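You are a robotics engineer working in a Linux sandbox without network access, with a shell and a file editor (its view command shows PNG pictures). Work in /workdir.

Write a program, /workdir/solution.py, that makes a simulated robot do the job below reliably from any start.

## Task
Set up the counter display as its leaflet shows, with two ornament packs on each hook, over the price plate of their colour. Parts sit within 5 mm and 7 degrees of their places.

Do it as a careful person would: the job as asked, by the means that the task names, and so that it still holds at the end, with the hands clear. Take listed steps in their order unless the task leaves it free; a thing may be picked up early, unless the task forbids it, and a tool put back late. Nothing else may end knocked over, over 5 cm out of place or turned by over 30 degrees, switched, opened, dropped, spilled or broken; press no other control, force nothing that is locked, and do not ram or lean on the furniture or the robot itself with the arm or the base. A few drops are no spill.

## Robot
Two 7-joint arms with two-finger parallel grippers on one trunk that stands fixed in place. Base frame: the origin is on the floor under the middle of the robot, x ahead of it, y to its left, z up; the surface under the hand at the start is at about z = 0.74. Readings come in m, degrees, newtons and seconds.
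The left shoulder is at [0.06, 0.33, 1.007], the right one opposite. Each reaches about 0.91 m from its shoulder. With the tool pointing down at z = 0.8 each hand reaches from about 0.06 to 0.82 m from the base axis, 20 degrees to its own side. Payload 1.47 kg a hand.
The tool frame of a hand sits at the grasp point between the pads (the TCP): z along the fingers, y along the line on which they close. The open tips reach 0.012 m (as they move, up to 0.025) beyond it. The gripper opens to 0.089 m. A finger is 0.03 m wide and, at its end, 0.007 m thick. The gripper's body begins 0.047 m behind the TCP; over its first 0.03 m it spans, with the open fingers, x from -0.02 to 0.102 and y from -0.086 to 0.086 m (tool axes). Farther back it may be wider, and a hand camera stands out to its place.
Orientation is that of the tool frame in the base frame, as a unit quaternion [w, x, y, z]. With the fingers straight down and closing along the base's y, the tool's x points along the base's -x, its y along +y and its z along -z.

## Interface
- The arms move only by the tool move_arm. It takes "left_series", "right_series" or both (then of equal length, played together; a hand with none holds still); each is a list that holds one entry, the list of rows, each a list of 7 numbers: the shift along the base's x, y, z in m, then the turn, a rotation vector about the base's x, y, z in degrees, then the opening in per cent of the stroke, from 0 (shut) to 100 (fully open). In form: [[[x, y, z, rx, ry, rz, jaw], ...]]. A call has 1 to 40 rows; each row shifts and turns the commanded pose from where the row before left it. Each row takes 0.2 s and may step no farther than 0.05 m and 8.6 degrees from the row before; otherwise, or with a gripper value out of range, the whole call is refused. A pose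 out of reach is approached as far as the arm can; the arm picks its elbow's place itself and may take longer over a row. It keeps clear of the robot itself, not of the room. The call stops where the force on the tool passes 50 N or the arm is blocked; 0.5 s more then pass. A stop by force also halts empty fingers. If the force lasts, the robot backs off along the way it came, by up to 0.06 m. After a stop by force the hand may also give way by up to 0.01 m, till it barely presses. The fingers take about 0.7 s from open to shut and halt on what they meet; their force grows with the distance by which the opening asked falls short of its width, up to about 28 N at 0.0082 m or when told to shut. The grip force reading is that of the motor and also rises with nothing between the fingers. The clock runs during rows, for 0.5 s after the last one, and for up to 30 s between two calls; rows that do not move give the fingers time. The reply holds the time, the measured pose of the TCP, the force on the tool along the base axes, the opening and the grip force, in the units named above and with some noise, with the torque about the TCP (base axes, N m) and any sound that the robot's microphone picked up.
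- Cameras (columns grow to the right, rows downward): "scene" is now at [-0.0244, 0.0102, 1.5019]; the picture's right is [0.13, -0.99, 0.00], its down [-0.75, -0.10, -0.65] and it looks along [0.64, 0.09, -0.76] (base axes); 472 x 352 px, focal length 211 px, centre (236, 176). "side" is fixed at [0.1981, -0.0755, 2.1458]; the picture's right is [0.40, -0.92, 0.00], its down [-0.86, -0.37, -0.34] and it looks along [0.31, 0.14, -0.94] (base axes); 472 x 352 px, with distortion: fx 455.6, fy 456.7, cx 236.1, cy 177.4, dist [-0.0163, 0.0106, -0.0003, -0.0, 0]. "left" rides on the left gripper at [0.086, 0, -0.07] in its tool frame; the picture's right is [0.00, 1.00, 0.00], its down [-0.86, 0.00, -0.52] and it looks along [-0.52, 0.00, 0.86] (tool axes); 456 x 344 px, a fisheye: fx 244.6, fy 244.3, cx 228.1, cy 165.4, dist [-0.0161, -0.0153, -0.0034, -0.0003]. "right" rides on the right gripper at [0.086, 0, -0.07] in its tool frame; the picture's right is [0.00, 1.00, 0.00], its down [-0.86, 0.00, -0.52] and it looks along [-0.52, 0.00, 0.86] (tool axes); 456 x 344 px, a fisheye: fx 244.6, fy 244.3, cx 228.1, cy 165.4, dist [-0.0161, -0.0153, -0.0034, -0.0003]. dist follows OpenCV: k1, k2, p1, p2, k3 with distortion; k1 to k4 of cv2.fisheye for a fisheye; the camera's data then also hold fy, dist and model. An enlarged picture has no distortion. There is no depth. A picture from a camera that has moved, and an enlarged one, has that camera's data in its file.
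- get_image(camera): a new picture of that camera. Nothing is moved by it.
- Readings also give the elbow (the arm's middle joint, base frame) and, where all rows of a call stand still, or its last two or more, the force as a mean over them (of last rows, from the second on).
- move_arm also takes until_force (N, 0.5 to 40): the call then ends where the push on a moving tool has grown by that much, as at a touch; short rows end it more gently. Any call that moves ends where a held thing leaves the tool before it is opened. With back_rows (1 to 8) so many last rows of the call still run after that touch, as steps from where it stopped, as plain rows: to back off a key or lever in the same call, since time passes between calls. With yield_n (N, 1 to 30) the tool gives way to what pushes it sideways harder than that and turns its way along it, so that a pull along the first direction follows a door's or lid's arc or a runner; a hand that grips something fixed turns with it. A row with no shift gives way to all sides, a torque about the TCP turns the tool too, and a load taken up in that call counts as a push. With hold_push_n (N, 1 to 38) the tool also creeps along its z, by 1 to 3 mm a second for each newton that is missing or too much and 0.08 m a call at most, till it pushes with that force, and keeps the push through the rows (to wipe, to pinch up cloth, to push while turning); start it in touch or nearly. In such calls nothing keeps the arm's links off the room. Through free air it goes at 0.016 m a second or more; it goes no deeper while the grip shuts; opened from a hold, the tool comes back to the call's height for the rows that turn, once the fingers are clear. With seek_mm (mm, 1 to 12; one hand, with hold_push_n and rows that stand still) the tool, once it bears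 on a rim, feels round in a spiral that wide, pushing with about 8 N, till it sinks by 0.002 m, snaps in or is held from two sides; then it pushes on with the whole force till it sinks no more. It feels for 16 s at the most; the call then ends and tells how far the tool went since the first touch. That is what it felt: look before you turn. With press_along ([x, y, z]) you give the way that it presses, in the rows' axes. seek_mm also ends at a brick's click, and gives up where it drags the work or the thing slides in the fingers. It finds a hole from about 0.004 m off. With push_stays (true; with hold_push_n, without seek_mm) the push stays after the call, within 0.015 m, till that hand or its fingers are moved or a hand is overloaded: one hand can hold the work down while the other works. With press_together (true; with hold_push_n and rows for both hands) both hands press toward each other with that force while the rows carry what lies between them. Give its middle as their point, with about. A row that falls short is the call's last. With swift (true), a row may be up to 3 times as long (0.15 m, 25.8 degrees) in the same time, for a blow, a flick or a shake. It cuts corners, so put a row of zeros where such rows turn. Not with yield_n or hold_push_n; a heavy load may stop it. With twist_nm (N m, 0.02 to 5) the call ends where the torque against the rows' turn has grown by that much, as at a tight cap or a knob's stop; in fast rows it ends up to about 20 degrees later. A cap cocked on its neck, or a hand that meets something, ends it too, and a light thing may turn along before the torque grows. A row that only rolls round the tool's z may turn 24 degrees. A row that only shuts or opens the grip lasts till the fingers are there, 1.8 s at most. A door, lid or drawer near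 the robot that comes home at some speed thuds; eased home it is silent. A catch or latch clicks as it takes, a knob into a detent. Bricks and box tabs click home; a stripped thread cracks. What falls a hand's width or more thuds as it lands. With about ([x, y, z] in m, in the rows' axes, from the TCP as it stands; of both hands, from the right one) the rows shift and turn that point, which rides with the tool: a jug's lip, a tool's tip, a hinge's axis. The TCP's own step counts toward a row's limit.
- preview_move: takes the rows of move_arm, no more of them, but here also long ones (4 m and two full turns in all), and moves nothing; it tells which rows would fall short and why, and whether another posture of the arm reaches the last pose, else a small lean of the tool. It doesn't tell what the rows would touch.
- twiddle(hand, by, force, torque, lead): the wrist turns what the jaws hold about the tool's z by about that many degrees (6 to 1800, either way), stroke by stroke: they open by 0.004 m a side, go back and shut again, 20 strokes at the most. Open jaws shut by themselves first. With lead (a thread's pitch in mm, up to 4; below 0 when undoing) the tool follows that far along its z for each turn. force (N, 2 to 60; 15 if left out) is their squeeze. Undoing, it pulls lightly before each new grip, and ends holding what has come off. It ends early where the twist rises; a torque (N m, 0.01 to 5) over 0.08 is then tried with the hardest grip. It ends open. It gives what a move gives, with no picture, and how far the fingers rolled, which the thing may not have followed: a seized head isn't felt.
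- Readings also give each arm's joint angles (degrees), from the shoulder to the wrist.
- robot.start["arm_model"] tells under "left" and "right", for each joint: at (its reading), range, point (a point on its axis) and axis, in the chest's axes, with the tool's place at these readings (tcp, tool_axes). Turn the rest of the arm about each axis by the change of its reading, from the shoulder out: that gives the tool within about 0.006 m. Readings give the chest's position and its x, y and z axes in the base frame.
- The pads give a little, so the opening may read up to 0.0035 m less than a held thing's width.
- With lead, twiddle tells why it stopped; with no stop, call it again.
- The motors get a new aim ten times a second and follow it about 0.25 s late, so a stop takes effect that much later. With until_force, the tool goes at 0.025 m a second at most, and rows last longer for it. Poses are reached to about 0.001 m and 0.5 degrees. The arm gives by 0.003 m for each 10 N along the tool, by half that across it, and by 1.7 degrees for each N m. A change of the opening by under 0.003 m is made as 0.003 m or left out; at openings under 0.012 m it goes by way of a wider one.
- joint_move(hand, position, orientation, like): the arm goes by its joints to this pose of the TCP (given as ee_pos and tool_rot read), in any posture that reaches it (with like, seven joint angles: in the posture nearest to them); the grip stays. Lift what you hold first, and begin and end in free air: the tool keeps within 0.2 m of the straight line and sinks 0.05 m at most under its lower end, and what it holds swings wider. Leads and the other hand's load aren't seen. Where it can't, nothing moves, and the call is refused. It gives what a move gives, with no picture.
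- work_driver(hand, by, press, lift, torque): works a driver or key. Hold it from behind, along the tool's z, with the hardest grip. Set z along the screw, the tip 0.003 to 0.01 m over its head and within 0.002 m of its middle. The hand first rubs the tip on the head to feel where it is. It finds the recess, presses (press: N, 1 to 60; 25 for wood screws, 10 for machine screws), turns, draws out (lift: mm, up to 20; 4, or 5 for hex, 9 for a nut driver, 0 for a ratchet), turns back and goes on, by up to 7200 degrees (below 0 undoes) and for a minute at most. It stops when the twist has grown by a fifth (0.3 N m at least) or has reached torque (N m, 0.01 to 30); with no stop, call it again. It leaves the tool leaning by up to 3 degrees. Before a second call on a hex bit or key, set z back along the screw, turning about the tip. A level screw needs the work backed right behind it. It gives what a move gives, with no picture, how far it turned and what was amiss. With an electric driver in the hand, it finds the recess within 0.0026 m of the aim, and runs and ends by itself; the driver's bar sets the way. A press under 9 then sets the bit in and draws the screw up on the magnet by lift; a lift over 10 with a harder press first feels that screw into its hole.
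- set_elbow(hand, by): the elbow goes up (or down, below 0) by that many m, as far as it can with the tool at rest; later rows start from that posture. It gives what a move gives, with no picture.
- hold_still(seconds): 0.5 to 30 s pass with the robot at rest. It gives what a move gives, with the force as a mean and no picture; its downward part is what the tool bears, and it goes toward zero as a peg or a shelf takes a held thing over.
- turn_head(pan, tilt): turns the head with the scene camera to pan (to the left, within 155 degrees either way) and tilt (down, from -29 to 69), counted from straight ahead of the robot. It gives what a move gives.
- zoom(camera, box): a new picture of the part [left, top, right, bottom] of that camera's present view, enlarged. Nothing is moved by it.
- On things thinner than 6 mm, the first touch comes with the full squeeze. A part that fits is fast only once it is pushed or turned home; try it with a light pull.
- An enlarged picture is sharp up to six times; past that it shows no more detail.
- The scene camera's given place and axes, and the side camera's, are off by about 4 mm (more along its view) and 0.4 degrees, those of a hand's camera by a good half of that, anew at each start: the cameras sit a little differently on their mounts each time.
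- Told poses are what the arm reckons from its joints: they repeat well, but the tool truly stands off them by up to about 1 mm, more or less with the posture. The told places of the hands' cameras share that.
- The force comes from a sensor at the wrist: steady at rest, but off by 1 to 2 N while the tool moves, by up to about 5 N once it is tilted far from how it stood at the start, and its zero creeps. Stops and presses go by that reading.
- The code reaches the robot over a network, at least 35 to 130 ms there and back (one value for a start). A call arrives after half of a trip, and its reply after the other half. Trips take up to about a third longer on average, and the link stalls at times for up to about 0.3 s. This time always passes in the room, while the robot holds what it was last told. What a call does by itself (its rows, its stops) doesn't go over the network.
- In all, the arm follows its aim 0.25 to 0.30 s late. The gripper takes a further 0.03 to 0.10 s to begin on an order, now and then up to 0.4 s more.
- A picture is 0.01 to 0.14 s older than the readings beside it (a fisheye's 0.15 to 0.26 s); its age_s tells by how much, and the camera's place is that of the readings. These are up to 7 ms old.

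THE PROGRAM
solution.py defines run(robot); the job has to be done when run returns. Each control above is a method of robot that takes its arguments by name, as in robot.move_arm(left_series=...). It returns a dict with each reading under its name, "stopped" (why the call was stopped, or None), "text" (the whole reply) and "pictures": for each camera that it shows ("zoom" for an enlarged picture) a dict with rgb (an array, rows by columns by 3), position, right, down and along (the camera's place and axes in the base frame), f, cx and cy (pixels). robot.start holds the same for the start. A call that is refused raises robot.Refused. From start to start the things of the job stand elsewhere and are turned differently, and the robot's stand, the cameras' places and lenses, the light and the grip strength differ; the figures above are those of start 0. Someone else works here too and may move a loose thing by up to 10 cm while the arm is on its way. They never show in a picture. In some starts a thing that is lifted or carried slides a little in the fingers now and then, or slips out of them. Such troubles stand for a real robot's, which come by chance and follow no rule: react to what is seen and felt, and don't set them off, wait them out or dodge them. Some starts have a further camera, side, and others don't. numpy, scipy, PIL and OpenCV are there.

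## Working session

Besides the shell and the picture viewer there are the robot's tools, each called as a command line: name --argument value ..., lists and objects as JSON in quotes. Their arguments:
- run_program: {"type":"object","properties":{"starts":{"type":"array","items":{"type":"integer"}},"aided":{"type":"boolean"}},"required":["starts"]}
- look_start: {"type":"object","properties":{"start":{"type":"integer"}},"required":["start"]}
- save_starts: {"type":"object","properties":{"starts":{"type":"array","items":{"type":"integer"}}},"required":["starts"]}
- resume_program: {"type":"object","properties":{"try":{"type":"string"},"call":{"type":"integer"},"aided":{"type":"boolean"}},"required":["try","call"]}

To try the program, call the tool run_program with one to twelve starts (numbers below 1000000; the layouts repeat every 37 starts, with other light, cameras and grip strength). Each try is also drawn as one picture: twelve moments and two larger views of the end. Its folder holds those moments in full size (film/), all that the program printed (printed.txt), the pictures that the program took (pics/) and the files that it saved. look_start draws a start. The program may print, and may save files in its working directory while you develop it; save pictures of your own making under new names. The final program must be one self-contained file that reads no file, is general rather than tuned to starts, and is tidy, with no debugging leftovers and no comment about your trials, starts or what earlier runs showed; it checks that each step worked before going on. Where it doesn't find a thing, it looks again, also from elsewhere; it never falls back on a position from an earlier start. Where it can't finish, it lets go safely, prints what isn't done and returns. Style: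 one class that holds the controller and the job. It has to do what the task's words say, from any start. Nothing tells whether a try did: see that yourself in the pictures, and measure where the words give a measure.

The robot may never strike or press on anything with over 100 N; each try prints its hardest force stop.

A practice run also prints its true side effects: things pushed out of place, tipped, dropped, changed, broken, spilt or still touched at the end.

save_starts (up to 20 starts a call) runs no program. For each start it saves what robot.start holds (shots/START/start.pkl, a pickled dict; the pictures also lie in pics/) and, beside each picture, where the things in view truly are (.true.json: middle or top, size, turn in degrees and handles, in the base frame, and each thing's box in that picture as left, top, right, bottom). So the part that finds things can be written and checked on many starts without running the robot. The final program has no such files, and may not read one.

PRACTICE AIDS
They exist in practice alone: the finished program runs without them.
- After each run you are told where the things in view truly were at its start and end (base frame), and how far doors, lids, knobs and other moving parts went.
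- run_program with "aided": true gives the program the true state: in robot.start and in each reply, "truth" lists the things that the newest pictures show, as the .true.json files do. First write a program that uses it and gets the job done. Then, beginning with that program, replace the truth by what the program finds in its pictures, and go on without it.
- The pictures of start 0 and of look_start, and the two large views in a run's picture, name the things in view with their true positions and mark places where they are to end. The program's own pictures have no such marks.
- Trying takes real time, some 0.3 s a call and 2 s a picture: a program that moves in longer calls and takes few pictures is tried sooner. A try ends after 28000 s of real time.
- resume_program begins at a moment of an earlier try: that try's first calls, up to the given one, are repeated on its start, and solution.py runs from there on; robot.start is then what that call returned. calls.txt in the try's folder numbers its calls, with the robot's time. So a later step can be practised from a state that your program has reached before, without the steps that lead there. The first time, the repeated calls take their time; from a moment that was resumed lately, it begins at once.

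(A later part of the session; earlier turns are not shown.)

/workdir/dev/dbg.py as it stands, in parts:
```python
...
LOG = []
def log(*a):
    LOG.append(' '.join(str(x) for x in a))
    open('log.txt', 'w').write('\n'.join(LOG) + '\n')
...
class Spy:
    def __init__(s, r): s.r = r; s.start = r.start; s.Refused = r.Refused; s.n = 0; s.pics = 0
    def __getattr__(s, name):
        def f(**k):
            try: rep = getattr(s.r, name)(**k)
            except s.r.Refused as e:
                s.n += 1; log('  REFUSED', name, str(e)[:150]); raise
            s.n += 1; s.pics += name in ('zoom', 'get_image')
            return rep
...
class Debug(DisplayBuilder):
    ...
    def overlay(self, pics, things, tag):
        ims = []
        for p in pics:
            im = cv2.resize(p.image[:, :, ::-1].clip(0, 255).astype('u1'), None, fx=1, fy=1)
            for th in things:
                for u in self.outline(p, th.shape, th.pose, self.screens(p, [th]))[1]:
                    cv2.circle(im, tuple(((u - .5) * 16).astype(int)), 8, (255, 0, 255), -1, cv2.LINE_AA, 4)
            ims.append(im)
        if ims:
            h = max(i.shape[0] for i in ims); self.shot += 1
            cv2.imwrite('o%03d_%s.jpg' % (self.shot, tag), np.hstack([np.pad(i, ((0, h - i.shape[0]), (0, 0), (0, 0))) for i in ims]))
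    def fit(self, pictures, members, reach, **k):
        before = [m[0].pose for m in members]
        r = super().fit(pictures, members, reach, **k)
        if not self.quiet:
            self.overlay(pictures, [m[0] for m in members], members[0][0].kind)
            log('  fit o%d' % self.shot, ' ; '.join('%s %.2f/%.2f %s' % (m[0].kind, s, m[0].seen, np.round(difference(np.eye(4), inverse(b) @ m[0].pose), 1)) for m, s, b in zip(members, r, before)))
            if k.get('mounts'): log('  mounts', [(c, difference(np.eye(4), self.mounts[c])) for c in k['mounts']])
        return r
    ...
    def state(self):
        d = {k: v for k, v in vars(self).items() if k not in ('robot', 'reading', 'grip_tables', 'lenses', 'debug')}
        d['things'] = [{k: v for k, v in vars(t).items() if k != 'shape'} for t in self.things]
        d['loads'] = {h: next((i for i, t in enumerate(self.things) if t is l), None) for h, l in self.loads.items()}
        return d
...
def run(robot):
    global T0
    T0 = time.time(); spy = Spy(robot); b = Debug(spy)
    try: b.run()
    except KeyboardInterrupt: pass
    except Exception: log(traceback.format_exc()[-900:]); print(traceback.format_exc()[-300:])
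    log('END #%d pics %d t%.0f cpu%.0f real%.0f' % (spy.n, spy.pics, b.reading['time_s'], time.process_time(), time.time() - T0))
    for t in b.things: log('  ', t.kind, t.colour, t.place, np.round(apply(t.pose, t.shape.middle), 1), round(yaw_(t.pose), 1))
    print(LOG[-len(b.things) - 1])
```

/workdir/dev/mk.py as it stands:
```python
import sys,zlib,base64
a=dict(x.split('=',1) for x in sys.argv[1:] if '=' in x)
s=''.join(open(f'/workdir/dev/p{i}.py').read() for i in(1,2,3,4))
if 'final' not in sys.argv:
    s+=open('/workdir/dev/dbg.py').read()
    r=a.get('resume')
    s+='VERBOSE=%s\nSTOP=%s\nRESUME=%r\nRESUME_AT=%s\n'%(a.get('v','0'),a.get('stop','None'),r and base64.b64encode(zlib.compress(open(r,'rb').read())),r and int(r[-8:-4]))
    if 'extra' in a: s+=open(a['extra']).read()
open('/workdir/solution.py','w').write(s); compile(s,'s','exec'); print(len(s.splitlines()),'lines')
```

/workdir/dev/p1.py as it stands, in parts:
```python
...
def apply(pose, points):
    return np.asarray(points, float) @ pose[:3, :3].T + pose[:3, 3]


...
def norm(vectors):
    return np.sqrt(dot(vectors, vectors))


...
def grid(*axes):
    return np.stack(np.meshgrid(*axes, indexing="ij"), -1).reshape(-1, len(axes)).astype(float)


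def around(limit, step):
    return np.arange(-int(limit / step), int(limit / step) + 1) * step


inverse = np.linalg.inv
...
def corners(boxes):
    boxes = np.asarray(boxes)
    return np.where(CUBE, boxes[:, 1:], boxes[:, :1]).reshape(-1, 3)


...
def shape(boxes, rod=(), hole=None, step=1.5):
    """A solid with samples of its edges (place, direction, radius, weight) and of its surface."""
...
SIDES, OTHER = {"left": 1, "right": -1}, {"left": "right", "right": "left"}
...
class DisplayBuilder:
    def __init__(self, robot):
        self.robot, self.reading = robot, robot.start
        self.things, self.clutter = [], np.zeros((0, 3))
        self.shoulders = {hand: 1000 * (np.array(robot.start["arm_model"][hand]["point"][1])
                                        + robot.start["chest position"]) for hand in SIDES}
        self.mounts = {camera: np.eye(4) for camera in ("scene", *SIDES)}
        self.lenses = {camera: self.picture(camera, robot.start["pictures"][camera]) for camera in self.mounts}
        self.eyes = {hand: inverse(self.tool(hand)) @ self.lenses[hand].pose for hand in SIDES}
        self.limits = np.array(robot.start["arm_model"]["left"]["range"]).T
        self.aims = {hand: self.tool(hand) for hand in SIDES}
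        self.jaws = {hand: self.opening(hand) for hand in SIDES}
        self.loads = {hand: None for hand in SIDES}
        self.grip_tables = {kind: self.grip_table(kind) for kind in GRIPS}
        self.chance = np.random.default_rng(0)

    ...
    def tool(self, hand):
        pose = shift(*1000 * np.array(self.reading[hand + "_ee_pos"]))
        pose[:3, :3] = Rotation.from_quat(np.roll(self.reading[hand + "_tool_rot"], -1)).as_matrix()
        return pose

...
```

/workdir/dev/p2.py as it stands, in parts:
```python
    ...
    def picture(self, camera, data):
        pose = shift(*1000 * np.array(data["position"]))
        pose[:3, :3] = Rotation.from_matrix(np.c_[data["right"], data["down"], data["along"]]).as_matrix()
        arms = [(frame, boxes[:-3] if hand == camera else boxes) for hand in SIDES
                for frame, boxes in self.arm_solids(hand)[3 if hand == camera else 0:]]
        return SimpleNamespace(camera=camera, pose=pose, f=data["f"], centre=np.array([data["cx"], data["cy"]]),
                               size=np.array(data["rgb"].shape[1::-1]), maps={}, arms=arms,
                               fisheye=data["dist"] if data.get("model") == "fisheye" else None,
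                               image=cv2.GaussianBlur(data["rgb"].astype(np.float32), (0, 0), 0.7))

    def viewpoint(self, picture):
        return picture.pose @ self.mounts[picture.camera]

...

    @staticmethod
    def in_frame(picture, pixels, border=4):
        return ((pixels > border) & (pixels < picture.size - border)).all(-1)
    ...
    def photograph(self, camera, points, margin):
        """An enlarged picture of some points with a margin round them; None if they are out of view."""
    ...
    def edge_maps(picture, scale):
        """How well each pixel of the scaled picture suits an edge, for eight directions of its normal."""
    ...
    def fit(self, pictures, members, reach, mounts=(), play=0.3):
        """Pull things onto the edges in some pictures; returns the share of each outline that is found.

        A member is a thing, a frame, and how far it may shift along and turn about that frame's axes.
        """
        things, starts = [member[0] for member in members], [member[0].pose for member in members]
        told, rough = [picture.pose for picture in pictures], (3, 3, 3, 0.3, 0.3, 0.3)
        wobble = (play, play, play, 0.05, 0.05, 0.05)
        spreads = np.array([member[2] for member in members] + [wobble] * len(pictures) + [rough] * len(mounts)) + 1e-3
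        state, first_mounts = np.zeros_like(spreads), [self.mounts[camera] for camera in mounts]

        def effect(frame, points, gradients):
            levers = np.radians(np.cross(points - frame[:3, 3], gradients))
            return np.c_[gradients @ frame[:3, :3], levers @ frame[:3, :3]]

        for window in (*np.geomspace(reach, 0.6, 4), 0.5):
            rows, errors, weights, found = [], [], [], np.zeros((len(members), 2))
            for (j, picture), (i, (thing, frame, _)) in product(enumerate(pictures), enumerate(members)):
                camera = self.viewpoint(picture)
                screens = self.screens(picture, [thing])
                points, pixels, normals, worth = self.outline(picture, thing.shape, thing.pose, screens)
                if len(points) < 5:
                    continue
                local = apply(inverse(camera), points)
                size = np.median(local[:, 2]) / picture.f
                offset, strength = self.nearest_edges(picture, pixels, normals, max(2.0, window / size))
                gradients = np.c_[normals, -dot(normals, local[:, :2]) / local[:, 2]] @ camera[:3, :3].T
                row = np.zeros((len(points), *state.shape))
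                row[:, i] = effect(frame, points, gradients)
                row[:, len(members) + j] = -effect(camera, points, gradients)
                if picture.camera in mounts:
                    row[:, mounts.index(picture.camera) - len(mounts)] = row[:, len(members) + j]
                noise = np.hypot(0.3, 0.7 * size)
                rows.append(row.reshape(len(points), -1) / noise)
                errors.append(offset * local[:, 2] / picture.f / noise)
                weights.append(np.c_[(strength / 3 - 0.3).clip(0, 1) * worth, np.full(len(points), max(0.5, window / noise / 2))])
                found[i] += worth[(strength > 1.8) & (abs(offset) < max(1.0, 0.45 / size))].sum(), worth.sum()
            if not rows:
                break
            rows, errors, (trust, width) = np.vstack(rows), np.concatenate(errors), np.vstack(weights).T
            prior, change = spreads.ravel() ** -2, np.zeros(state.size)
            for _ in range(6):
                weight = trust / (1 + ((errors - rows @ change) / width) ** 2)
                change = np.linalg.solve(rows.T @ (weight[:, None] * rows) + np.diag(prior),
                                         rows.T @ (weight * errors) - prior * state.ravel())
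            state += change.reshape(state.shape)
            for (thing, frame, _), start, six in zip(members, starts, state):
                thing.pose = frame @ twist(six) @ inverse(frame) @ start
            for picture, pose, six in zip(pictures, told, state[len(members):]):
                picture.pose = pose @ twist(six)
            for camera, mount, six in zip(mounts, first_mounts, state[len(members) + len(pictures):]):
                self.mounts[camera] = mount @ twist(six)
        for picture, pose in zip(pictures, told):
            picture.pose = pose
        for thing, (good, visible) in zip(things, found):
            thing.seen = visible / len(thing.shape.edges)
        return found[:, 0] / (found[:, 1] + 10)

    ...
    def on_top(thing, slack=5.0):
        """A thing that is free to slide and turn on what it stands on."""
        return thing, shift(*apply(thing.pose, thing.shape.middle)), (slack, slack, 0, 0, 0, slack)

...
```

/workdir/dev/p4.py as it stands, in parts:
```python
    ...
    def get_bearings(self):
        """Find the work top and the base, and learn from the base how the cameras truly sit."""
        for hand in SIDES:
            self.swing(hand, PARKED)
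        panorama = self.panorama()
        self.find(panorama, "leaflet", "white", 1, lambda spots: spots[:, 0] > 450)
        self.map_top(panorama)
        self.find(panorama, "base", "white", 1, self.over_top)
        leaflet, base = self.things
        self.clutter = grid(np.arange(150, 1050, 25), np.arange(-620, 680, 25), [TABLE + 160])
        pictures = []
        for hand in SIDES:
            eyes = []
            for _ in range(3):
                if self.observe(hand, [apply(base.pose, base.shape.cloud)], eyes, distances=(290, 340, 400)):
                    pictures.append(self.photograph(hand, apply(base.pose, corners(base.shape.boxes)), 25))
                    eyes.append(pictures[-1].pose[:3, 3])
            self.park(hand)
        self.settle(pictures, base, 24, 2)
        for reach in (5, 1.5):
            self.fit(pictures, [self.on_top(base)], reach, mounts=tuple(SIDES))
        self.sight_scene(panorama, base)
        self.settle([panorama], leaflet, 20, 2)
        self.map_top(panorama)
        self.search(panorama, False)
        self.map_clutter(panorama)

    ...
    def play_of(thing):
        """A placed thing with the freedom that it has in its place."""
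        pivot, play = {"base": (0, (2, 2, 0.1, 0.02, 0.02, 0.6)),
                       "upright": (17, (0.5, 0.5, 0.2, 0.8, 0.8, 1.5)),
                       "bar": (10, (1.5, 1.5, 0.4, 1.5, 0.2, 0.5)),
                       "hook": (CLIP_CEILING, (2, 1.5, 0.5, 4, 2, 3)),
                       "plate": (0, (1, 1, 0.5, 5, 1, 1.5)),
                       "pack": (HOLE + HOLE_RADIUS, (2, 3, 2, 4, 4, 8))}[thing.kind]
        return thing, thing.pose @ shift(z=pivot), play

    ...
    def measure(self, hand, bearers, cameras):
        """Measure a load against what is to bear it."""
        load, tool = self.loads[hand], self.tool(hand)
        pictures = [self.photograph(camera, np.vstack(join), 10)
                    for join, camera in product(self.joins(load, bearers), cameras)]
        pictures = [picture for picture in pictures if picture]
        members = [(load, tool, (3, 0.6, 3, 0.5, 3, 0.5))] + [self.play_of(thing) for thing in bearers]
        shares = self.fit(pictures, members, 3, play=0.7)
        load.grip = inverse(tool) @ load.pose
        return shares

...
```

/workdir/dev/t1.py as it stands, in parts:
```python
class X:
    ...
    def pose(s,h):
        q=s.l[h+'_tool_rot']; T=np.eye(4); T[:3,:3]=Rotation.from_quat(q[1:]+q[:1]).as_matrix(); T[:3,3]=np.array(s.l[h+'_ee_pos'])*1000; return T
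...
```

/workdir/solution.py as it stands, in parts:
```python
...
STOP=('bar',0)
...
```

View /workdir/v/a.png

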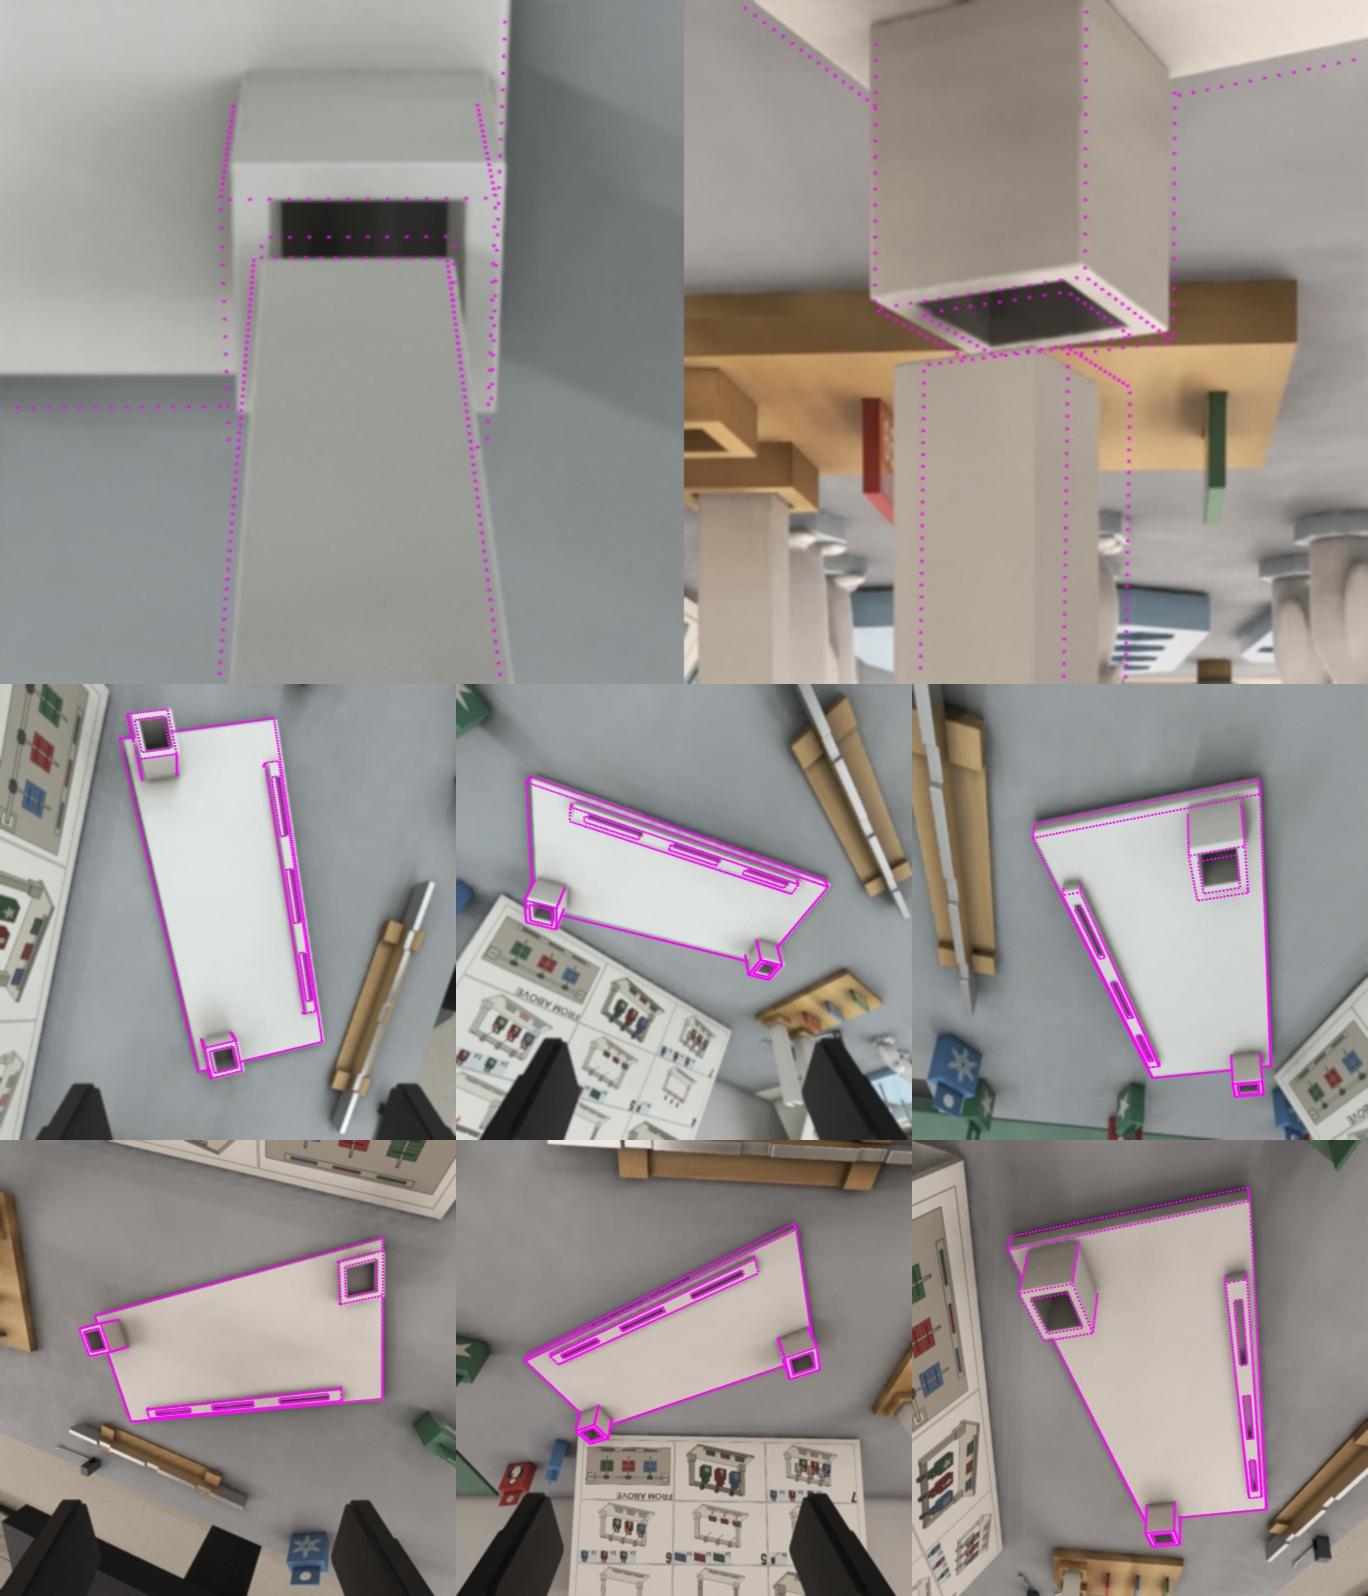

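```bash
cd /workdir/runs/010_start0; ls pics/*.png | tr '\n' ' '; sed -n '36,62p' calls.txt | cut -c1-150; cd /workdir/dev; python3 - <<'E'
s=open('p2.py').read()
s=s.replace('''    @staticmethod
    def nearest_edges(''','''    def best_shift(self, picture, pixels, normals, weights, reach):
        """The shift in a picture, within a reach in pixels, that lays a whole outline best on edges."""
        scale = 2 ** min(0, round(2 * np.log2(12 / reach)) / 2)
        maps, shifts = self.edge_maps(picture, scale), grid(*[around(reach * scale + 1, 1)] * 2)
        channels = np.rint(np.arctan2(normals[:, 1], normals[:, 0]) * 8 / np.pi).astype(int) % 8
        u, v = ((pixels * scale + 1 + shifts[:, None]).clip(0, np.array(maps.shape[:0:-1]) - 1).astype(int)).T
        scores = weights @ maps[channels[:, None], v, u] * (1 - 0.1 * (norm(shifts) / reach / scale) ** 2)
        lead = (scores - scores.max()) / weights.sum()
        near = (norm(shifts - shifts[scores.argmax()]) < 2.5) * np.exp(40 * lead)
        return near @ shifts / near.sum() / scale

    @staticmethod
    def nearest_edges(''')
s=s.replace("for window in (*np.geomspace(reach, 0.6, 4), 0.5):","for stage, window in enumerate((reach, reach / 2, min(reach / 3, 1.5), 0.8, 0.6, 0.5)):")
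s=s.replace('''                offset, strength = self.nearest_edges(picture, pixels, normals, max(2.0, window / size))
''','''                pixel_reach = max(2.0, window / size)
                if stage < 2:
                    offset = normals @ self.best_shift(picture, pixels, normals, worth, pixel_reach)
                    strength = np.full(len(points), 2.0)
                else:
                    offset, strength = self.nearest_edges(picture, pixels, normals, pixel_reach)
''')
s=s.replace('''                weights.append(np.c_[(strength / 3 - 0.3).clip(0, 1) * worth, np.full(len(points), max(0.5, window / noise / 2))])
''','''                tolerance = np.full(len(points), max(0.5, window / noise / 2))
                weights.append(np.c_[(strength / 3 - 0.3).clip(0, 1) * worth, tolerance])
''')
open('p2.py','w').write(s)
s=open('p4.py').read()
s=s.replace('''        for reach in (5, 1.5):
            self.fit(pictures, [self.on_top(base)], reach, mounts=tuple(SIDES))''','''        for reach in (12, 4):
            self.fit(pictures, [self.on_top(base)], reach, mounts=tuple(SIDES))''')
s=s.replace("shares = self.fit(pictures, members, 3, play=0.7)","shares = self.fit(pictures, members, 6, play=0.7)")
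open('p4.py','w').write(s)
s=open('dbg.py').read()
s=s.replace("            try: rep = getattr","            t = time.time()\n            try: rep = getattr").replace("            s.n += 1; s.pics","            s.times.setdefault(name, []).append(time.time() - t)\n            s.n += 1; s.pics").replace("s.pics = 0","s.pics = 0; s.times = {}")
s=s.replace("    for t in b.things: log(","    log({k: (len(v), round(sum(v))) for k, v in spy.times.items()})\n    for t in b.things: log(").replace("print(LOG[-len(b.things) - 1])","print(LOG[-len(b.things) - 2])")
open('dbg.py','w').write(s)
E
python3 mk.py v=1 "stop=('bar',0)"
```

```text
pics/000_left.png pics/000_right.png pics/000_scene.png pics/000_side.png pics/005_scene.png pics/006_zoom.png pics/007_zoom.png pics/008_zoom.png pics/009_zoom.png pics/010_zoom.png pics/011_zoom.png pics/012_zoom.png pics/013_zoom.png pics/014_zoom.png pics/019_zoom.png pics/023_zoom.png pics/028_zoom.png pics/036_zoom.png pics/039_zoom.png pics/045_zoom.png pics/055_zoom.png pics/068_zoom.png pics/069_zoom.png 36 53.1 s hold_still
37 53.2 s zoom
38 56.0 s joint_move
39 58.7 s joint_move
40 69.5 s move_arm
41 71.8 s joint_move
42 74.5 s joint_move
43 75.8 s joint_move
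44 75.9 s zoom
45 80.3 s move_arm
46 81.8 s move_arm
47 83.8 s move_arm
48 85.1 s move_arm
49 88.7 s joint_move
50 90.8 s move_arm
51 94.4 s joint_move
52 97.1 s joint_move
53 98.2 s hold_still
54 98.2 s zoom
55 98.3 s zoom
56 99.5 s move_arm
57 101.1 s move_arm
58 101.9 s move_arm
59 102.7 s move_arm
60 104.2 s move_arm
61 105.1 s move_arm
62 106.0 s move_arm
1459 lines
```

run_program --starts '[0]'

```text
start 0: the program ran to its end; ended at 155 s after 85 calls; force stops 0; side effects: none; picture: runs/011_start0/film.png
truly, at the start (base frame, m): display base middle [0.648, 0.062, 0.763], turned -64.0 degrees; slotted upright middle [0.705, 0.427, 0.82], turned -85.0 degrees; slotted upright middle [0.71, 0.357, 0.82], turned 95.0 degrees; notched crossbar middle [0.48, 0.122, 0.755], turned -92.0 degrees; bar hook middle [0.695, 0.489, 0.755], turned 80.0 degrees; snowflake ornament pack middle [0.827, -0.113, 0.778], turned 155.0 degrees; snowflake ornament pack middle [0.451, -0.103, 0.778], turned 127.0 degrees; price plate middle [0.623, 0.385, 0.76], turned -85.0 degrees; bar hook middle [0.427, 0.26, 0.755], turned -179.0 degrees; penguin ornament pack middle [0.879, -0.194, 0.778], turned -78.0 degrees; penguin ornament pack middle [0.644, -0.236, 0.778], turned -140.0 degrees; price plate middle [0.663, 0.388, 0.76], turned -85.0 degrees; bar hook middle [0.772, 0.462, 0.755], turned 14.0 degrees; star ornament pack middle [0.464, -0.192, 0.778], turned -77.0 degrees; star ornament pack middle [0.638, -0.159, 0.778], turned 75.0 degrees; price plate middle [0.583, 0.382, 0.76], turned -85.0 degrees
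truly, at the end (base frame, m): display base middle [0.648, 0.062, 0.763], turned -64.0 degrees; slotted upright middle [0.739, -0.036, 0.827], turned 116.0 degrees; slotted upright middle [0.628, 0.195, 0.827], turned -64.0 degrees; notched crossbar middle [0.48, 0.122, 0.755], turned -92.0 degrees; bar hook middle [0.695, 0.489, 0.755], turned 80.0 degrees; snowflake ornament pack middle [0.827, -0.113, 0.778], turned 155.0 degrees; snowflake ornament pack middle [0.451, -0.103, 0.778], turned 127.0 degrees; price plate middle [0.623, 0.385, 0.76], turned -85.0 degrees; bar hook middle [0.427, 0.26, 0.755], turned -179.0 degrees; penguin ornament pack middle [0.879, -0.194, 0.778], turned -78.0 degrees; penguin ornament pack middle [0.644, -0.236, 0.778], turned -140.0 degrees; price plate middle [0.663, 0.388, 0.76], turned -85.0 degrees; bar hook middle [0.772, 0.462, 0.755], turned 14.0 degrees; star ornament pack middle [0.464, -0.192, 0.778], turned -77.0 degrees; star ornament pack middle [0.638, -0.159, 0.778], turned 75.0 degrees; price plate middle [0.583, 0.382, 0.76], turned -85.0 degrees
END #85 pics 26 t154 cpu24 real149
```

```bash
cd /workdir/runs/011_start0; head -n -19 log.txt | cut -c1-190 | sed 's/stopped in row.*/STOP/; s/  */ /g'; cat > /workdir/ov.py <<'E'
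import cv2,numpy as np,sys,glob
d=glob.glob(f'/workdir/runs/{int(sys.argv[1].split("_")[0]):03d}_*{sys.argv[1].split("_")[1] if "_" in sys.argv[1] else ""}')[0]; k=float(sys.argv[2]); ims=[]
for n in sys.argv[3:]:
    im=cv2.imread(glob.glob(f'{d}/o{int(n):03d}_*')[0]); im=cv2.resize(im,None,fx=k,fy=k,interpolation=cv2.INTER_AREA if k<1 else cv2.INTER_CUBIC); cv2.putText(im,n,(3,18),0,.6,(0,0,255),2); ims.append(im)
W=max(1370,max(i.shape[1] for i in ims)); rows=[[]]
for i in ims:
    if sum(x.shape[1] for x in rows[-1])+i.shape[1]>W: rows.append([])
    rows[-1].append(i)
rows=[np.hstack([np.pad(i,((0,max(x.shape[0] for x in r)-i.shape[0]),(0,0),(0,0))) for i in r]) for r in rows]; W=max(r.shape[1] for r in rows)
cv2.imwrite('/workdir/v/a.png',np.vstack([np.pad(r,((0,0),(0,W-r.shape[1]),(0,0))) for r in rows]))
E
python3 /workdir/ov.py 11 1 6 7 9 10
```

```text
 fit o1 base 0.87/4.12 [-0.7 1. -0. -0. -0. -0.2]
 mounts [('left', array([-2.46, 0.1 , -1.01, -0.32, -0.16, 0.09])), ('right', array([-0.73, -0.36, -0.19, -0.35, 0.01, -0.04]))]
 fit o2 base 0.87/4.12 [-0. 0. -0. -0. -0. -0.]
 mounts [('left', array([-2.47, 0.07, -1.03, -0.33, -0.16, 0.09])), ('right', array([-0.72, -0.42, -0.19, -0.36, 0. , -0.04]))]
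 fit o3 base 0.90/0.80 [ 0. -0. 0. -0. -0. -0.]
 mounts [('scene', array([ 8.59, 5.69, 5.79, 0.49, -0.03, -0.2 ]))]
 fit o4 base 0.88/0.80 [ 0. -0. 0. -0. -0. -0.]
 mounts [('scene', array([11.97, 6.26, 5.87, 0.53, -0.23, -0.18]))]
search o5 missing []
== #39 t59 cpu21 real59 upright -1
 pick left upright [711. 357. 745.] w 20 tilt 0 cost 1.8 tcp [ -0. 0. 138.]
 #40 grip l 34.0 33.9 0.1
 fit o6 upright 0.95/0.52 [-0.9 0.3 -0. -0. 0. -0.5]
 #45 glide l err [ 0.2 0.27 0.21 -0.07 -0.25 0.06] F [-0.3, 0.0, 0.0] 
 #46 grip l 0 20.1 27.7
 #47 glide l err [ 0.2 0.57 0.11 -0.07 -0.25 0.06] F [-0.4, 0.1, -0.8] 
 #48 glide l err [-0.32 0.08 -0.8 -0.01 0.16 -0.16] F [0.0, 0.1, -0.6] 
 #50 glide l err [ 0.31 0.34 -1.5 -0.08 0.05 0.14] F [0.0, 0.0, -0.5] 
 fit o7 upright 0.95/0.39 [ 0.1 0.5 0.3 -0. 0. -0.2] ; base 0.91/0.23 [-0. 1.6 -0.1 -0. -0. 0.8]
 #57 glide l err [ 0.28 0.07 -1.26 0.01 0.03 -0.12] F [-0.4, 0.0, -0.6] 
 #58 glide l err [ 0.58 -0.03 1.94 0.01 0.03 -0.12] F [-0.1, 0.1, 0.1] STOP
 #59 grip l 28.0 27.900000000000002 0.0
 #60 glide l err [-0.32 0.57 -0.5 -0.16 -0.04 0. ] F [0.1, 0.1, -0.3] 
 fit o8 upright 0.96/0.95 [ 0.1 0.3 -0. 0.1 0.1 -0.2] ; base 0.85/0.27 [ 0.6 -0.7 -0.2 -0. -0. -0.4]
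== #62 t111 cpu22 real105 upright 1
 pick left upright [706. 427. 745.] w 20 tilt 30 cost 2.0 tcp [ 7. 0. 136.]
 #66 grip l 34.0 33.9 0.2
 fit o9 upright 0.94/0.29 [ 0.2 -0.6 -0. -0. -0. 2.2]
 #69 glide l err [-0.22 0.55 -1.14 0.1 0.02 0.15] F [0.0, 0.5, -0.2] 
 #70 grip l 0 20.1 28.2
 #71 glide l err [-0.12 0.15 -0.44 0.12 0. 0.23] F [-0.1, 0.5, -0.7] 
 #72 glide l err [-0.17 -0.68 -0.06 -0.18 0.01 -0.08] F [0.5, 0.1, -0.9] 
 #74 glide l err [ 0.12 0.05 -1.2 0.04 -0.19 0.09] F [-0.5, -0.1, -1.1] 
 fit o10 upright 0.95/0.55 [-0.7 0.2 -0.2 0.2 0.1 -0.3] ; base 0.90/0.25 [ 0.7 -2.1 -0.1 0. 0. 0.1]
 #80 glide l err [-0.17 0.16 -1.23 -0.16 -0.13 0.14] F [-0.2, -0.2, -0.5] 
 #81 glide l err [ 0.23 0.26 1.67 -0.16 -0.13 0.14] F [-0.4, 0.1, 0.7] 
 #82 grip l 28.0 28.5 0.0
 #83 glide l err [ 0.38 -0.25 1.15 -0.16 -0.13 0.14] F [-0.4, -0.4, 0.0] 
 fit o11 upright 0.94/0.69 [-0.4 0.2 -0.1 0.1 -0.1 0.3] ; base 0.87/0.19 [-0.2 1.4 -0.1 -0. 0. -0.6]
== #85 t154 cpu24 real149 bar 0
END #85 pics 26 t154 cpu24 real149
{'joint_move': (30, 60), 'turn_head': (1, 1), 'get_image': (1, 0), 'zoom': (25, 11), 'hold_still': (8, 6), 'move_arm': (20, 48)}
```

View /workdir/v/a.png

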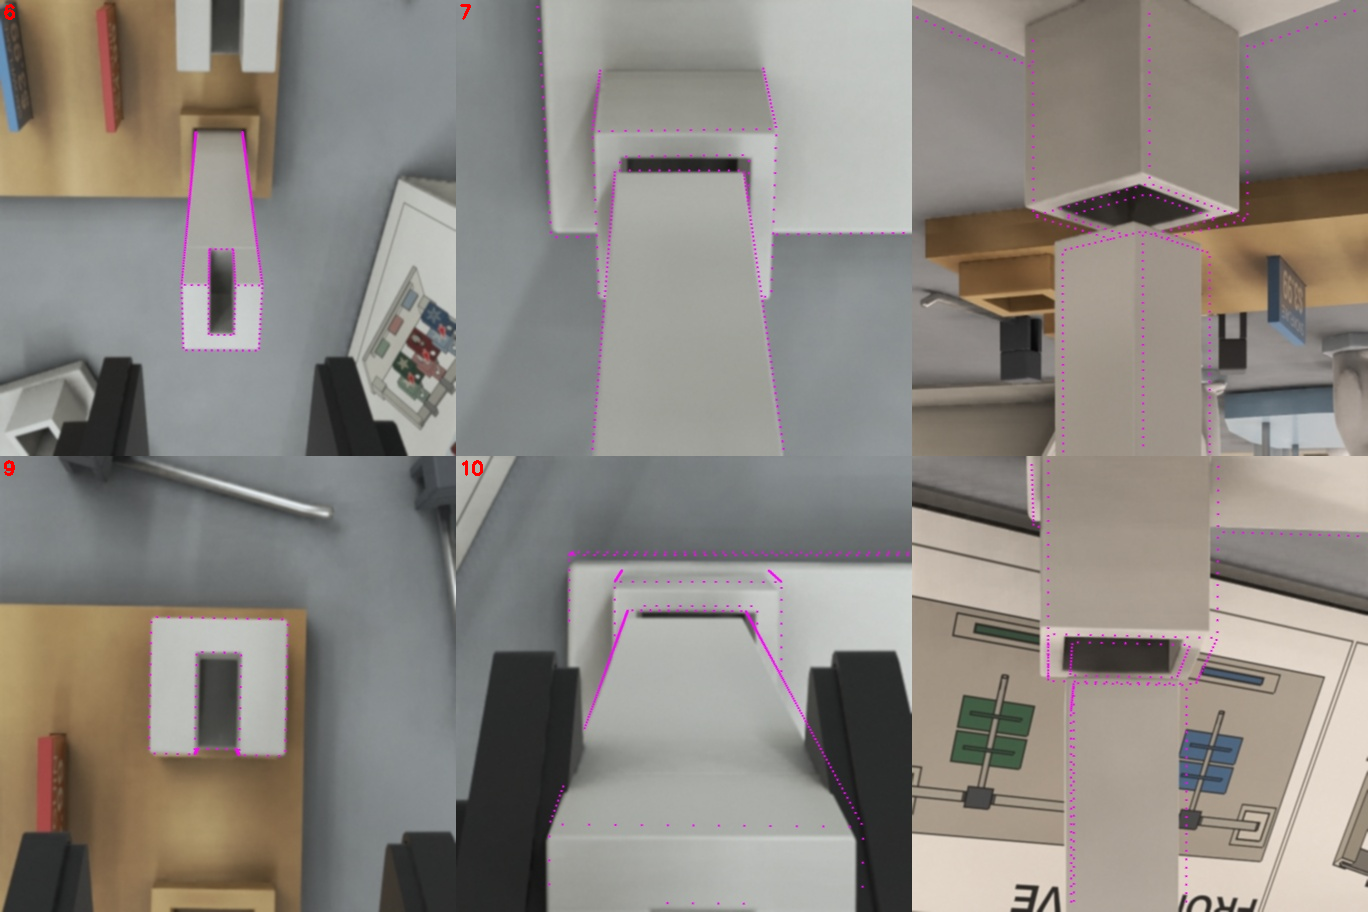

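```bash
cd /workdir/runs/011_start0; for f in $(ls pics/*zoom.json | tail -4); do tr -d ' \n' < $f | cut -c1-260; echo; done; cd /workdir/dev; python3 - <<'E'
s=open('p2.py').read()
s=s.replace('''        return SimpleNamespace(camera=camera, pose=pose, f=data["f"], centre=np.array([data["cx"], data["cy"]]),
''','''        body = pose.copy()
        if camera in self.eyes:
            body[:3, :3] = (self.tool(camera) @ self.eyes[camera])[:3, :3]
        return SimpleNamespace(camera=camera, pose=body, gaze=inverse(body) @ pose,
                               f=data["f"], centre=np.array([data["cx"], data["cy"]]),
''')
s=s.replace("return picture.pose @ self.mounts[picture.camera]","return picture.pose @ self.mounts[picture.camera] @ picture.gaze")
s=s.replace('''        wobble = (play, play, play, 0.05, 0.05, 0.05)
''','''        wobble = (play, play, play, 0.05, 0.05, 0.05)
        stands = [len(members) + [np.allclose(pose, other) for other in told].index(True) for pose in told]
''')
s=s.replace("for (j, picture), (i, (thing, frame, _)) in product(enumerate(pictures), enumerate(members)):","for (j, picture), (i, (thing, frame, _)) in product(zip(stands, pictures), enumerate(members)):")
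s=s.replace("row[:, len(members) + j] = -effect(camera, points, gradients)","row[:, j] = -effect(picture.pose, points, gradients)")
s=s.replace("- len(mounts)] = row[:, len(members) + j]","- len(mounts)] = row[:, j]")
s=s.replace("for picture, pose, six in zip(pictures, told, state[len(members):]):","for picture, pose, six in zip(pictures, told, state[stands]):")
s=s.replace('''        for picture, pose in zip(pictures, told):
            picture.pose = pose
''','''        for picture, pose in zip(pictures, told):
            picture.fitted = picture.pose
            picture.pose = pose
''')
open('p2.py','w').write(s)
s=open('p1.py').read()
s=s.replace('''for camera in ("scene", *SIDES)}
''','''for camera in ("scene", *SIDES)}
        self.eyes = {}
''')
open('p1.py','w').write(s)
s=open('dbg.py').read()
s=s.replace("            for th in things:\n","            told = p.pose; p.pose = getattr(p, 'fitted', told) if tag != 'search' else told\n            for th in things:\n").replace("            ims.append(im)\n","            ims.append(im); p.pose = told\n")
s=s.replace("for m, s, b in zip(members, r, before)))","for m, s, b in zip(members, r, before)), 'wob', np.round([norm(p.fitted[:3, 3] - p.pose[:3, 3]) for p in pictures], 1))")
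open('dbg.py','w').write(s)
s=open('p4.py').read()
s=s.replace('''        pictures = [picture for picture in pictures if picture]
        members''','''        whole = np.vstack([apply(thing.pose, corners(thing.shape.bulk)) for thing in (load, *bearers)])
        pictures = [picture for picture in pictures + [self.photograph(cameras[1], whole, 10)] if picture]
        members''')
s=s.replace('"base": (0, (2, 2, 0.1, 0.02, 0.02, 0.6))','"base": (0, (1, 1, 0.1, 0.02, 0.02, 0.2))')
open('p4.py','w').write(s)
E
python3 mk.py v=1
```

```text
{"position":[0.7545,-0.0639,1.031],"right":[-0.8966,-0.4426,-0.0042],"down":[-0.4426,0.8966,0.0166],"along":[-0.0036,0.0168,-0.9999],"f":1417.6,"cx":209.2,"cy":61.4,"age_s":0.2}

{"position":[0.5564,-0.1413,0.8476],"right":[-0.4973,0.8676,-0.0024],"down":[-0.0194,-0.0084,0.9998],"along":[0.8674,0.4972,0.021],"f":1140.3,"cx":210.6,"cy":571.2,"age_s":0.235}

{"position":[0.7379,-0.0341,1.051],"right":[-0.8928,-0.4506,-0.0035],"down":[-0.4505,0.8926,0.0164],"along":[-0.0043,0.0163,-0.9999],"f":1434.7,"cx":207.8,"cy":279.6,"age_s":0.189}

{"position":[0.5564,-0.1415,0.8476],"right":[-0.4971,0.8677,-0.0024],"down":[-0.0193,-0.0083,0.9998],"along":[0.8675,0.497,0.0209],"f":458.5,"cx":222.3,"cy":299.5,"age_s":0.224}

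1468 lines
```

run_program --starts '[0]'

```text
start 0: the program ran to its end; ended at 432 s after 259 calls; force stops 0; side effects: stand hook is still touched; picture: runs/012_start0/film.png
truly, at the start (base frame, m): display base middle [0.648, 0.062, 0.763], turned -64.0 degrees; slotted upright middle [0.705, 0.427, 0.82], turned -85.0 degrees; slotted upright middle [0.71, 0.357, 0.82], turned 95.0 degrees; notched crossbar middle [0.48, 0.122, 0.755], turned -92.0 degrees; bar hook middle [0.695, 0.489, 0.755], turned 80.0 degrees; snowflake ornament pack middle [0.827, -0.113, 0.778], turned 155.0 degrees; snowflake ornament pack middle [0.451, -0.103, 0.778], turned 127.0 degrees; price plate middle [0.623, 0.385, 0.76], turned -85.0 degrees; bar hook middle [0.427, 0.26, 0.755], turned -179.0 degrees; penguin ornament pack middle [0.879, -0.194, 0.778], turned -78.0 degrees; penguin ornament pack middle [0.644, -0.236, 0.778], turned -140.0 degrees; price plate middle [0.663, 0.388, 0.76], turned -85.0 degrees; bar hook middle [0.772, 0.462, 0.755], turned 14.0 degrees; star ornament pack middle [0.464, -0.192, 0.778], turned -77.0 degrees; star ornament pack middle [0.638, -0.159, 0.778], turned 75.0 degrees; price plate middle [0.583, 0.382, 0.76], turned -85.0 degrees
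truly, at the end (base frame, m): display base middle [0.648, 0.062, 0.763], turned -64.0 degrees; slotted upright middle [0.739, -0.036, 0.827], turned 116.0 degrees; slotted upright middle [0.628, 0.195, 0.827], turned -64.0 degrees; notched crossbar middle [0.684, 0.08, 0.893], turned 116.0 degrees; bar hook middle [0.695, 0.489, 0.755], turned 80.0 degrees; snowflake ornament pack middle [0.827, -0.113, 0.778], turned 155.0 degrees; snowflake ornament pack middle [0.451, -0.103, 0.778], turned 127.0 degrees; price plate middle [0.623, 0.385, 0.76], turned -85.0 degrees; bar hook middle [0.62, 0.131, 0.918], turned -64.0 degrees; penguin ornament pack middle [0.879, -0.194, 0.778], turned -78.0 degrees; penguin ornament pack middle [0.644, -0.236, 0.778], turned -140.0 degrees; price plate middle [0.663, 0.388, 0.76], turned -85.0 degrees; bar hook middle [0.772, 0.462, 0.755], turned 14.0 degrees; star ornament pack middle [0.464, -0.192, 0.778], turned -77.0 degrees; star ornament pack middle [0.638, -0.159, 0.778], turned 75.0 degrees; price plate middle [0.583, 0.382, 0.76], turned -85.0 degrees
   ~~~~~~~~~~~~^^^^^^^^^^^
  File "solution.py", line 1327, in install
    self.insert(hand, kind, key, plan.variant)
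    ~~~~~~~~~~~^^^^^^^^^^^^^^^^^^^^^^^^^^^^^^^
  File "solution.py", line 1306, in insert
    raise Setback(f"the {kind} does not go in")
<run_path>.Setback: the hook does not go in

END #259 pics 49 t432 cpu31 real476
```

```bash
cd /workdir/runs/012_start0; cat > /workdir/lg.sh <<'E'
#!/bin/bash
# lg.sh run_glob [from-regex] 
for d in /workdir/runs/$1; do echo "## $d"; sed -n "/${2:-.}/,\$p" $d/log.txt | sed '/^{/,$d' | sed 's/stopped in row.*/STOP/; s/  */ /g; s/-0\. /0 /g; s/-0\.\]/0]/g; s/\. / /g; s/\[ /[/g; s/ \]/]/g' | cut -c1-${3:-220}; done
E
chmod +x /workdir/lg.sh; /workdir/lg.sh 012* | grep -v "glide\|grip" ; /workdir/lg.sh 012* "bar 0" | grep "glide" | awk 'NR<16 || (NR>110 && NR<125)' | head -32;  python3 /workdir/ov.py 12 0.75 13 16
```

```text
## /workdir/runs/012_start0
 swing off l [-25 4 5 97 10 79 -91.] [-36 5 17 97 9 79 -89.]
 fit o1 base 0.90/4.12 [-0.9 -0.4 0 0 0 0.8] wob [0.5 0.7 1 0.7 0.8 0.8]
 mounts [('left', array([-2.96, 0.05, -1.02, -0.29, -0.06, -0.06])), ('right', array([-0.33, 1.3 , 0.72, -0.11, 0.05, -0.33]))]
 fit o2 base 0.90/4.12 [0 0 0 0 0 0.1] wob [0.5 0.7 1 0.7 0.7 0.8]
 mounts [('left', array([-3.14, -0.01, -1.02, -0.3 , -0.02, -0.1])), ('right', array([-0.59, 1.31, 0.77, -0.11, 0.1 , -0.36]))]
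 fit o3 base 0.89/0.80 [0 0 0 0 0 0] wob [0.1]
 mounts [('scene', array([9.37, 6.11, 7.1 , 0.54, -0.06, -0.38]))]
 fit o4 base 0.85/0.80 [0 0 0 0 0 0] wob [0.]
 mounts [('scene', array([13.39, 6.8 , 7.07, 0.58, -0.29, -0.37]))]
search o5 missing []
== #39 t60 cpu20 real60 upright -1
 pick left upright [710 356 745.] w 20 tilt 0 cost 1.8 tcp [0 0 138.]
 fit o6 upright 0.95/0.52 [-1.4 -0.5 0 0 0 1.6] wob [1.]
 fit o7 upright 0.94/0.87 [1.3 0 0.4 -0.1 -0.7 -0.2] ; base 0.81/0.61 [-0.3 0.7 -0.1 0 0 0.1] wob [2.4 1.2 1.2]
 fit o8 upright 0.95/0.95 [-0.1 0.5 -0.2 -0.2 0 -0.5] ; base 0.87/0.27 [0.2 0.5 -0.1 0 0 0.2] wob [1.2 0.8]
== #63 t112 cpu22 real108 upright 1
 pick left upright [705 427 745.] w 20 tilt 30 cost 2.0 tcp [7 0 136.]
 fit o9 upright 0.94/0.29 [-0.4 0.9 0 0 0 -5.3] wob [0.]
 fit o10 upright 0.91/0.93 [-0.7 0 0 0.2 0.2 -0.2] ; base 0.84/0.83 [0.9 -1.9 0 0 0 -0.3] wob [2.6 1.6 1.6]
 fit o11 upright 0.91/0.93 [-0.1 -0.1 0 0 -0.1 -0.2] ; base 0.84/0.84 [0.3 0.1 -0.1 0 0 0] wob [3 1.3 0.6]
 fit o12 upright 0.94/0.73 [-0.5 0 -0.2 -0.2 0.3 0] ; base 0.86/0.18 [-0.3 -0.3 0 0 0 -0.3] wob [0.8 0.8]
== #94 t162 cpu24 real154 bar 0
 pick left bar [479 121 744.] w 6 tilt 15 cost 2.3 tcp [-2 0 36.]
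 fit o13 bar 0.84/0.64 [0.2 -0.4 0 0 0 -0.5] wob [0.4]
 fit o14 bar 0.92/0.98 [0.5 0.5 0 2.3 -0.2 0] ; upright 0.85/0.95 [0 0.2 -0.4 0.6 0.2 0.7] ; upright 0.86/1.00 [-0.6 -0.6 0.2 -0.1 0.1 -0.1] wob [2.1 1.2 2.1 2.1]
 fit o15 bar 0.88/0.97 [0.3 0.3 0.2 1.1 0 0] ; upright 0.83/0.95 [0.2 0.3 -0.3 -0.1 -0.1 -0.3] ; upright 0.84/0.94 [-0.4 0 0.1 0.1 0 0] wob [1.9 1.5 1.9 1.9]
 fit o16 bar 0.80/1.26 [-0.4 -1.4 -1.8 0.6 -0.2 0.2] ; upright 0.90/0.50 [0.2 0.1 -0.2 0.3 0.2 -0.1] ; upright 0.85/0.93 [-0.1 -0.2 -0.1 -0.2 0.2 0.3] wob [1.3 1.4]
== #160 t264 cpu27 real273 hook blue
 pick left hook [427 223 740.] w 12.5 tilt 15 cost 3.2 tcp [-4 0 35.]
 fit o17 hook 0.80/0.70 [-0.6 0.4 0 0 0 0.8] wob [0.2]
 fit o18 hook 0.89/1.41 [1.3 0.5 -0.6 -0.3 -0.6 -0.1] ; bar 0.86/0.94 [1.2 1.9 -0.5 2.8 -0.2 -0.1] wob [1.5 0.7 1.6]
 fit o19 hook 0.87/1.39 [0.1 0.3 -0.3 -0.2 -0.1 -0.2] ; bar 0.85/0.91 [0.2 0.1 -0.4 -0.4 0 0] wob [1.7 2.1 2.1]
Traceback (most recent call last):
 File "solution.py", line 1458, in run
 try: b.run()
 ~~~~~^^
 File "solution.py", line 1364, in run
 self.fill(kind, key)
 ~~~~~~~~~^^^^^^^^^^^
 File "solution.py", line 1445, in fill
 return super().fill(kind, key)
 ~~~~~~~~~~~~^^^^^^^^^^^
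 File "solution.py", line 1358, in fill
 self.install(plan, key)
 ~~~~~~~~~~~~^^^^^^^^^^^
 File "solution.py", line 1327, in install
 self.insert(hand, kind, key, plan.variant)
 ~~~~~~~~~~~^^^^^^^^^^^^^^^^^^^^^^^^^^^^^^^
 File "solution.py", line 1306, in insert
 raise Setback(f"the {kind} does not go in")
<run_path>.Setback: the hook does not go in

END #259 pics 49 t432 cpu31 real476
 #98 glide l err [-0.72 0.74 0.7 -0.09 0.06 -0.03] F [-0.7, -0.4, -0.7] 
 #102 glide l err [-0.17 0.04 -0.62 0.12 0.43 -0.12] F [0.1, 0.3, -0.2] 
 #104 glide l err [-0.87 0.14 -0.12 0.04 0.52 -0.11] F [-0.2, 0.1, -1.1] 
 #105 glide l err [-1 -0.13 0.2 0.01 0.34 -0.12] F [0.1, 0.4, -1.0] 
 #108 glide l err [0.16 -0.13 -0.02 -0.06 0.03 -0.39] F [-0.3, -0.2, -0.6] 
 #116 glide l err [-0.45 0.24 -0.65 0.23 0.14 -0.24] F [-0.2, -0.1, -1.3] 
 #122 glide l err [-0.58 0.26 0.55 0.07 0.2 -0.02] F [-0.4, 0.1, -1.4] 
 #123 glide l err [-0.08 0.16 10.25 -0.18 -0.2 -0.03] F [0.0, -0.1, -0.9] STOP
 #124 glide l err [0 -0.3 0.45 0.14 0.15 -0.37] F [-0.3, -0.3, -1.0] 
 #125 glide l err [-0.26 -0.26 -0.15 -0.04 -0.04 -0.4] F [-0.2, -0.2, -1.0] 
 #126 glide l err [-0.06 -0.56 21.55 -0.01 0.21 -0.44] F [-0.5, -0.1, -1.2] STOP
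 #127 glide l err [0.3 0.4 0.85 0 0 0] F [-0.4, -0.1, -0.9] 
 #128 glide l err [-0.64 1.18 0.05 0.16 0.17 0.25] F [-0.1, 0.1, -1.2] 
 #129 glide l err [0.06 0.48 9.95 0.04 -0.02 0.27] F [-0.1, -0.2, -0.4] STOP
 #130 glide l err [0.1 -0.4 0.85 0.06 0.1 -0.01] F [-0.4, -0.1, -0.9] 
 #248 glide l err [-0.04 0.42 0.67 -0.14 -0.02 0.36] F [-0.4, 0.0, -0.7] 
 #249 glide l err [-0.44 0.42 10.27 -0.22 0.03 0.25] F [-0.4, -0.2, -0.5] STOP
 #250 glide l err [0.3 0.3 0.7 0.01 -0.02 -0.16] F [-0.4, -0.3, -1.3] 
 #251 glide l err [-0.27 0.54 0.37 0.22 -0.39 0.07] F [-0.4, -0.1, -1.0] 
 #252 glide l err [-0.17 0.14 12.67 0.27 -0.28 0.23] F [-0.5, -0.1, -1.8] STOP
 #253 glide l err [0.7 -0.3 1.2 0.02 -0.02 -0.25] F [-0.7, 0.1, -1.1] 
 #254 glide l err [0.54 -0.26 0.87 0.2 -0.25 -0.1] F [-0.7, -0.2, -1.2] 
 #255 glide l err [0.24 -0.36 13.07 0.09 -0.17 0.04] F [-0.3, -0.2, -1.6] STOP
 #256 glide l err [0 0.8 1.5 0.04 -0.16 0.02] F [-0.3, -0.3, -0.4] 
 #257 glide l err [0.4 0.8 1.25 0.03 0.25 -0.52] F [-0.6, -0.3, -0.5] 
 #258 glide l err [0.2 0.6 3.45 0.02 0.25 -0.43] F [-0.2, 0.2, -0.2] STOP
 #259 glide l err [-0.2 0.3 0.4 0 0 0] F [-0.2, 0.3, -0.5] 
```

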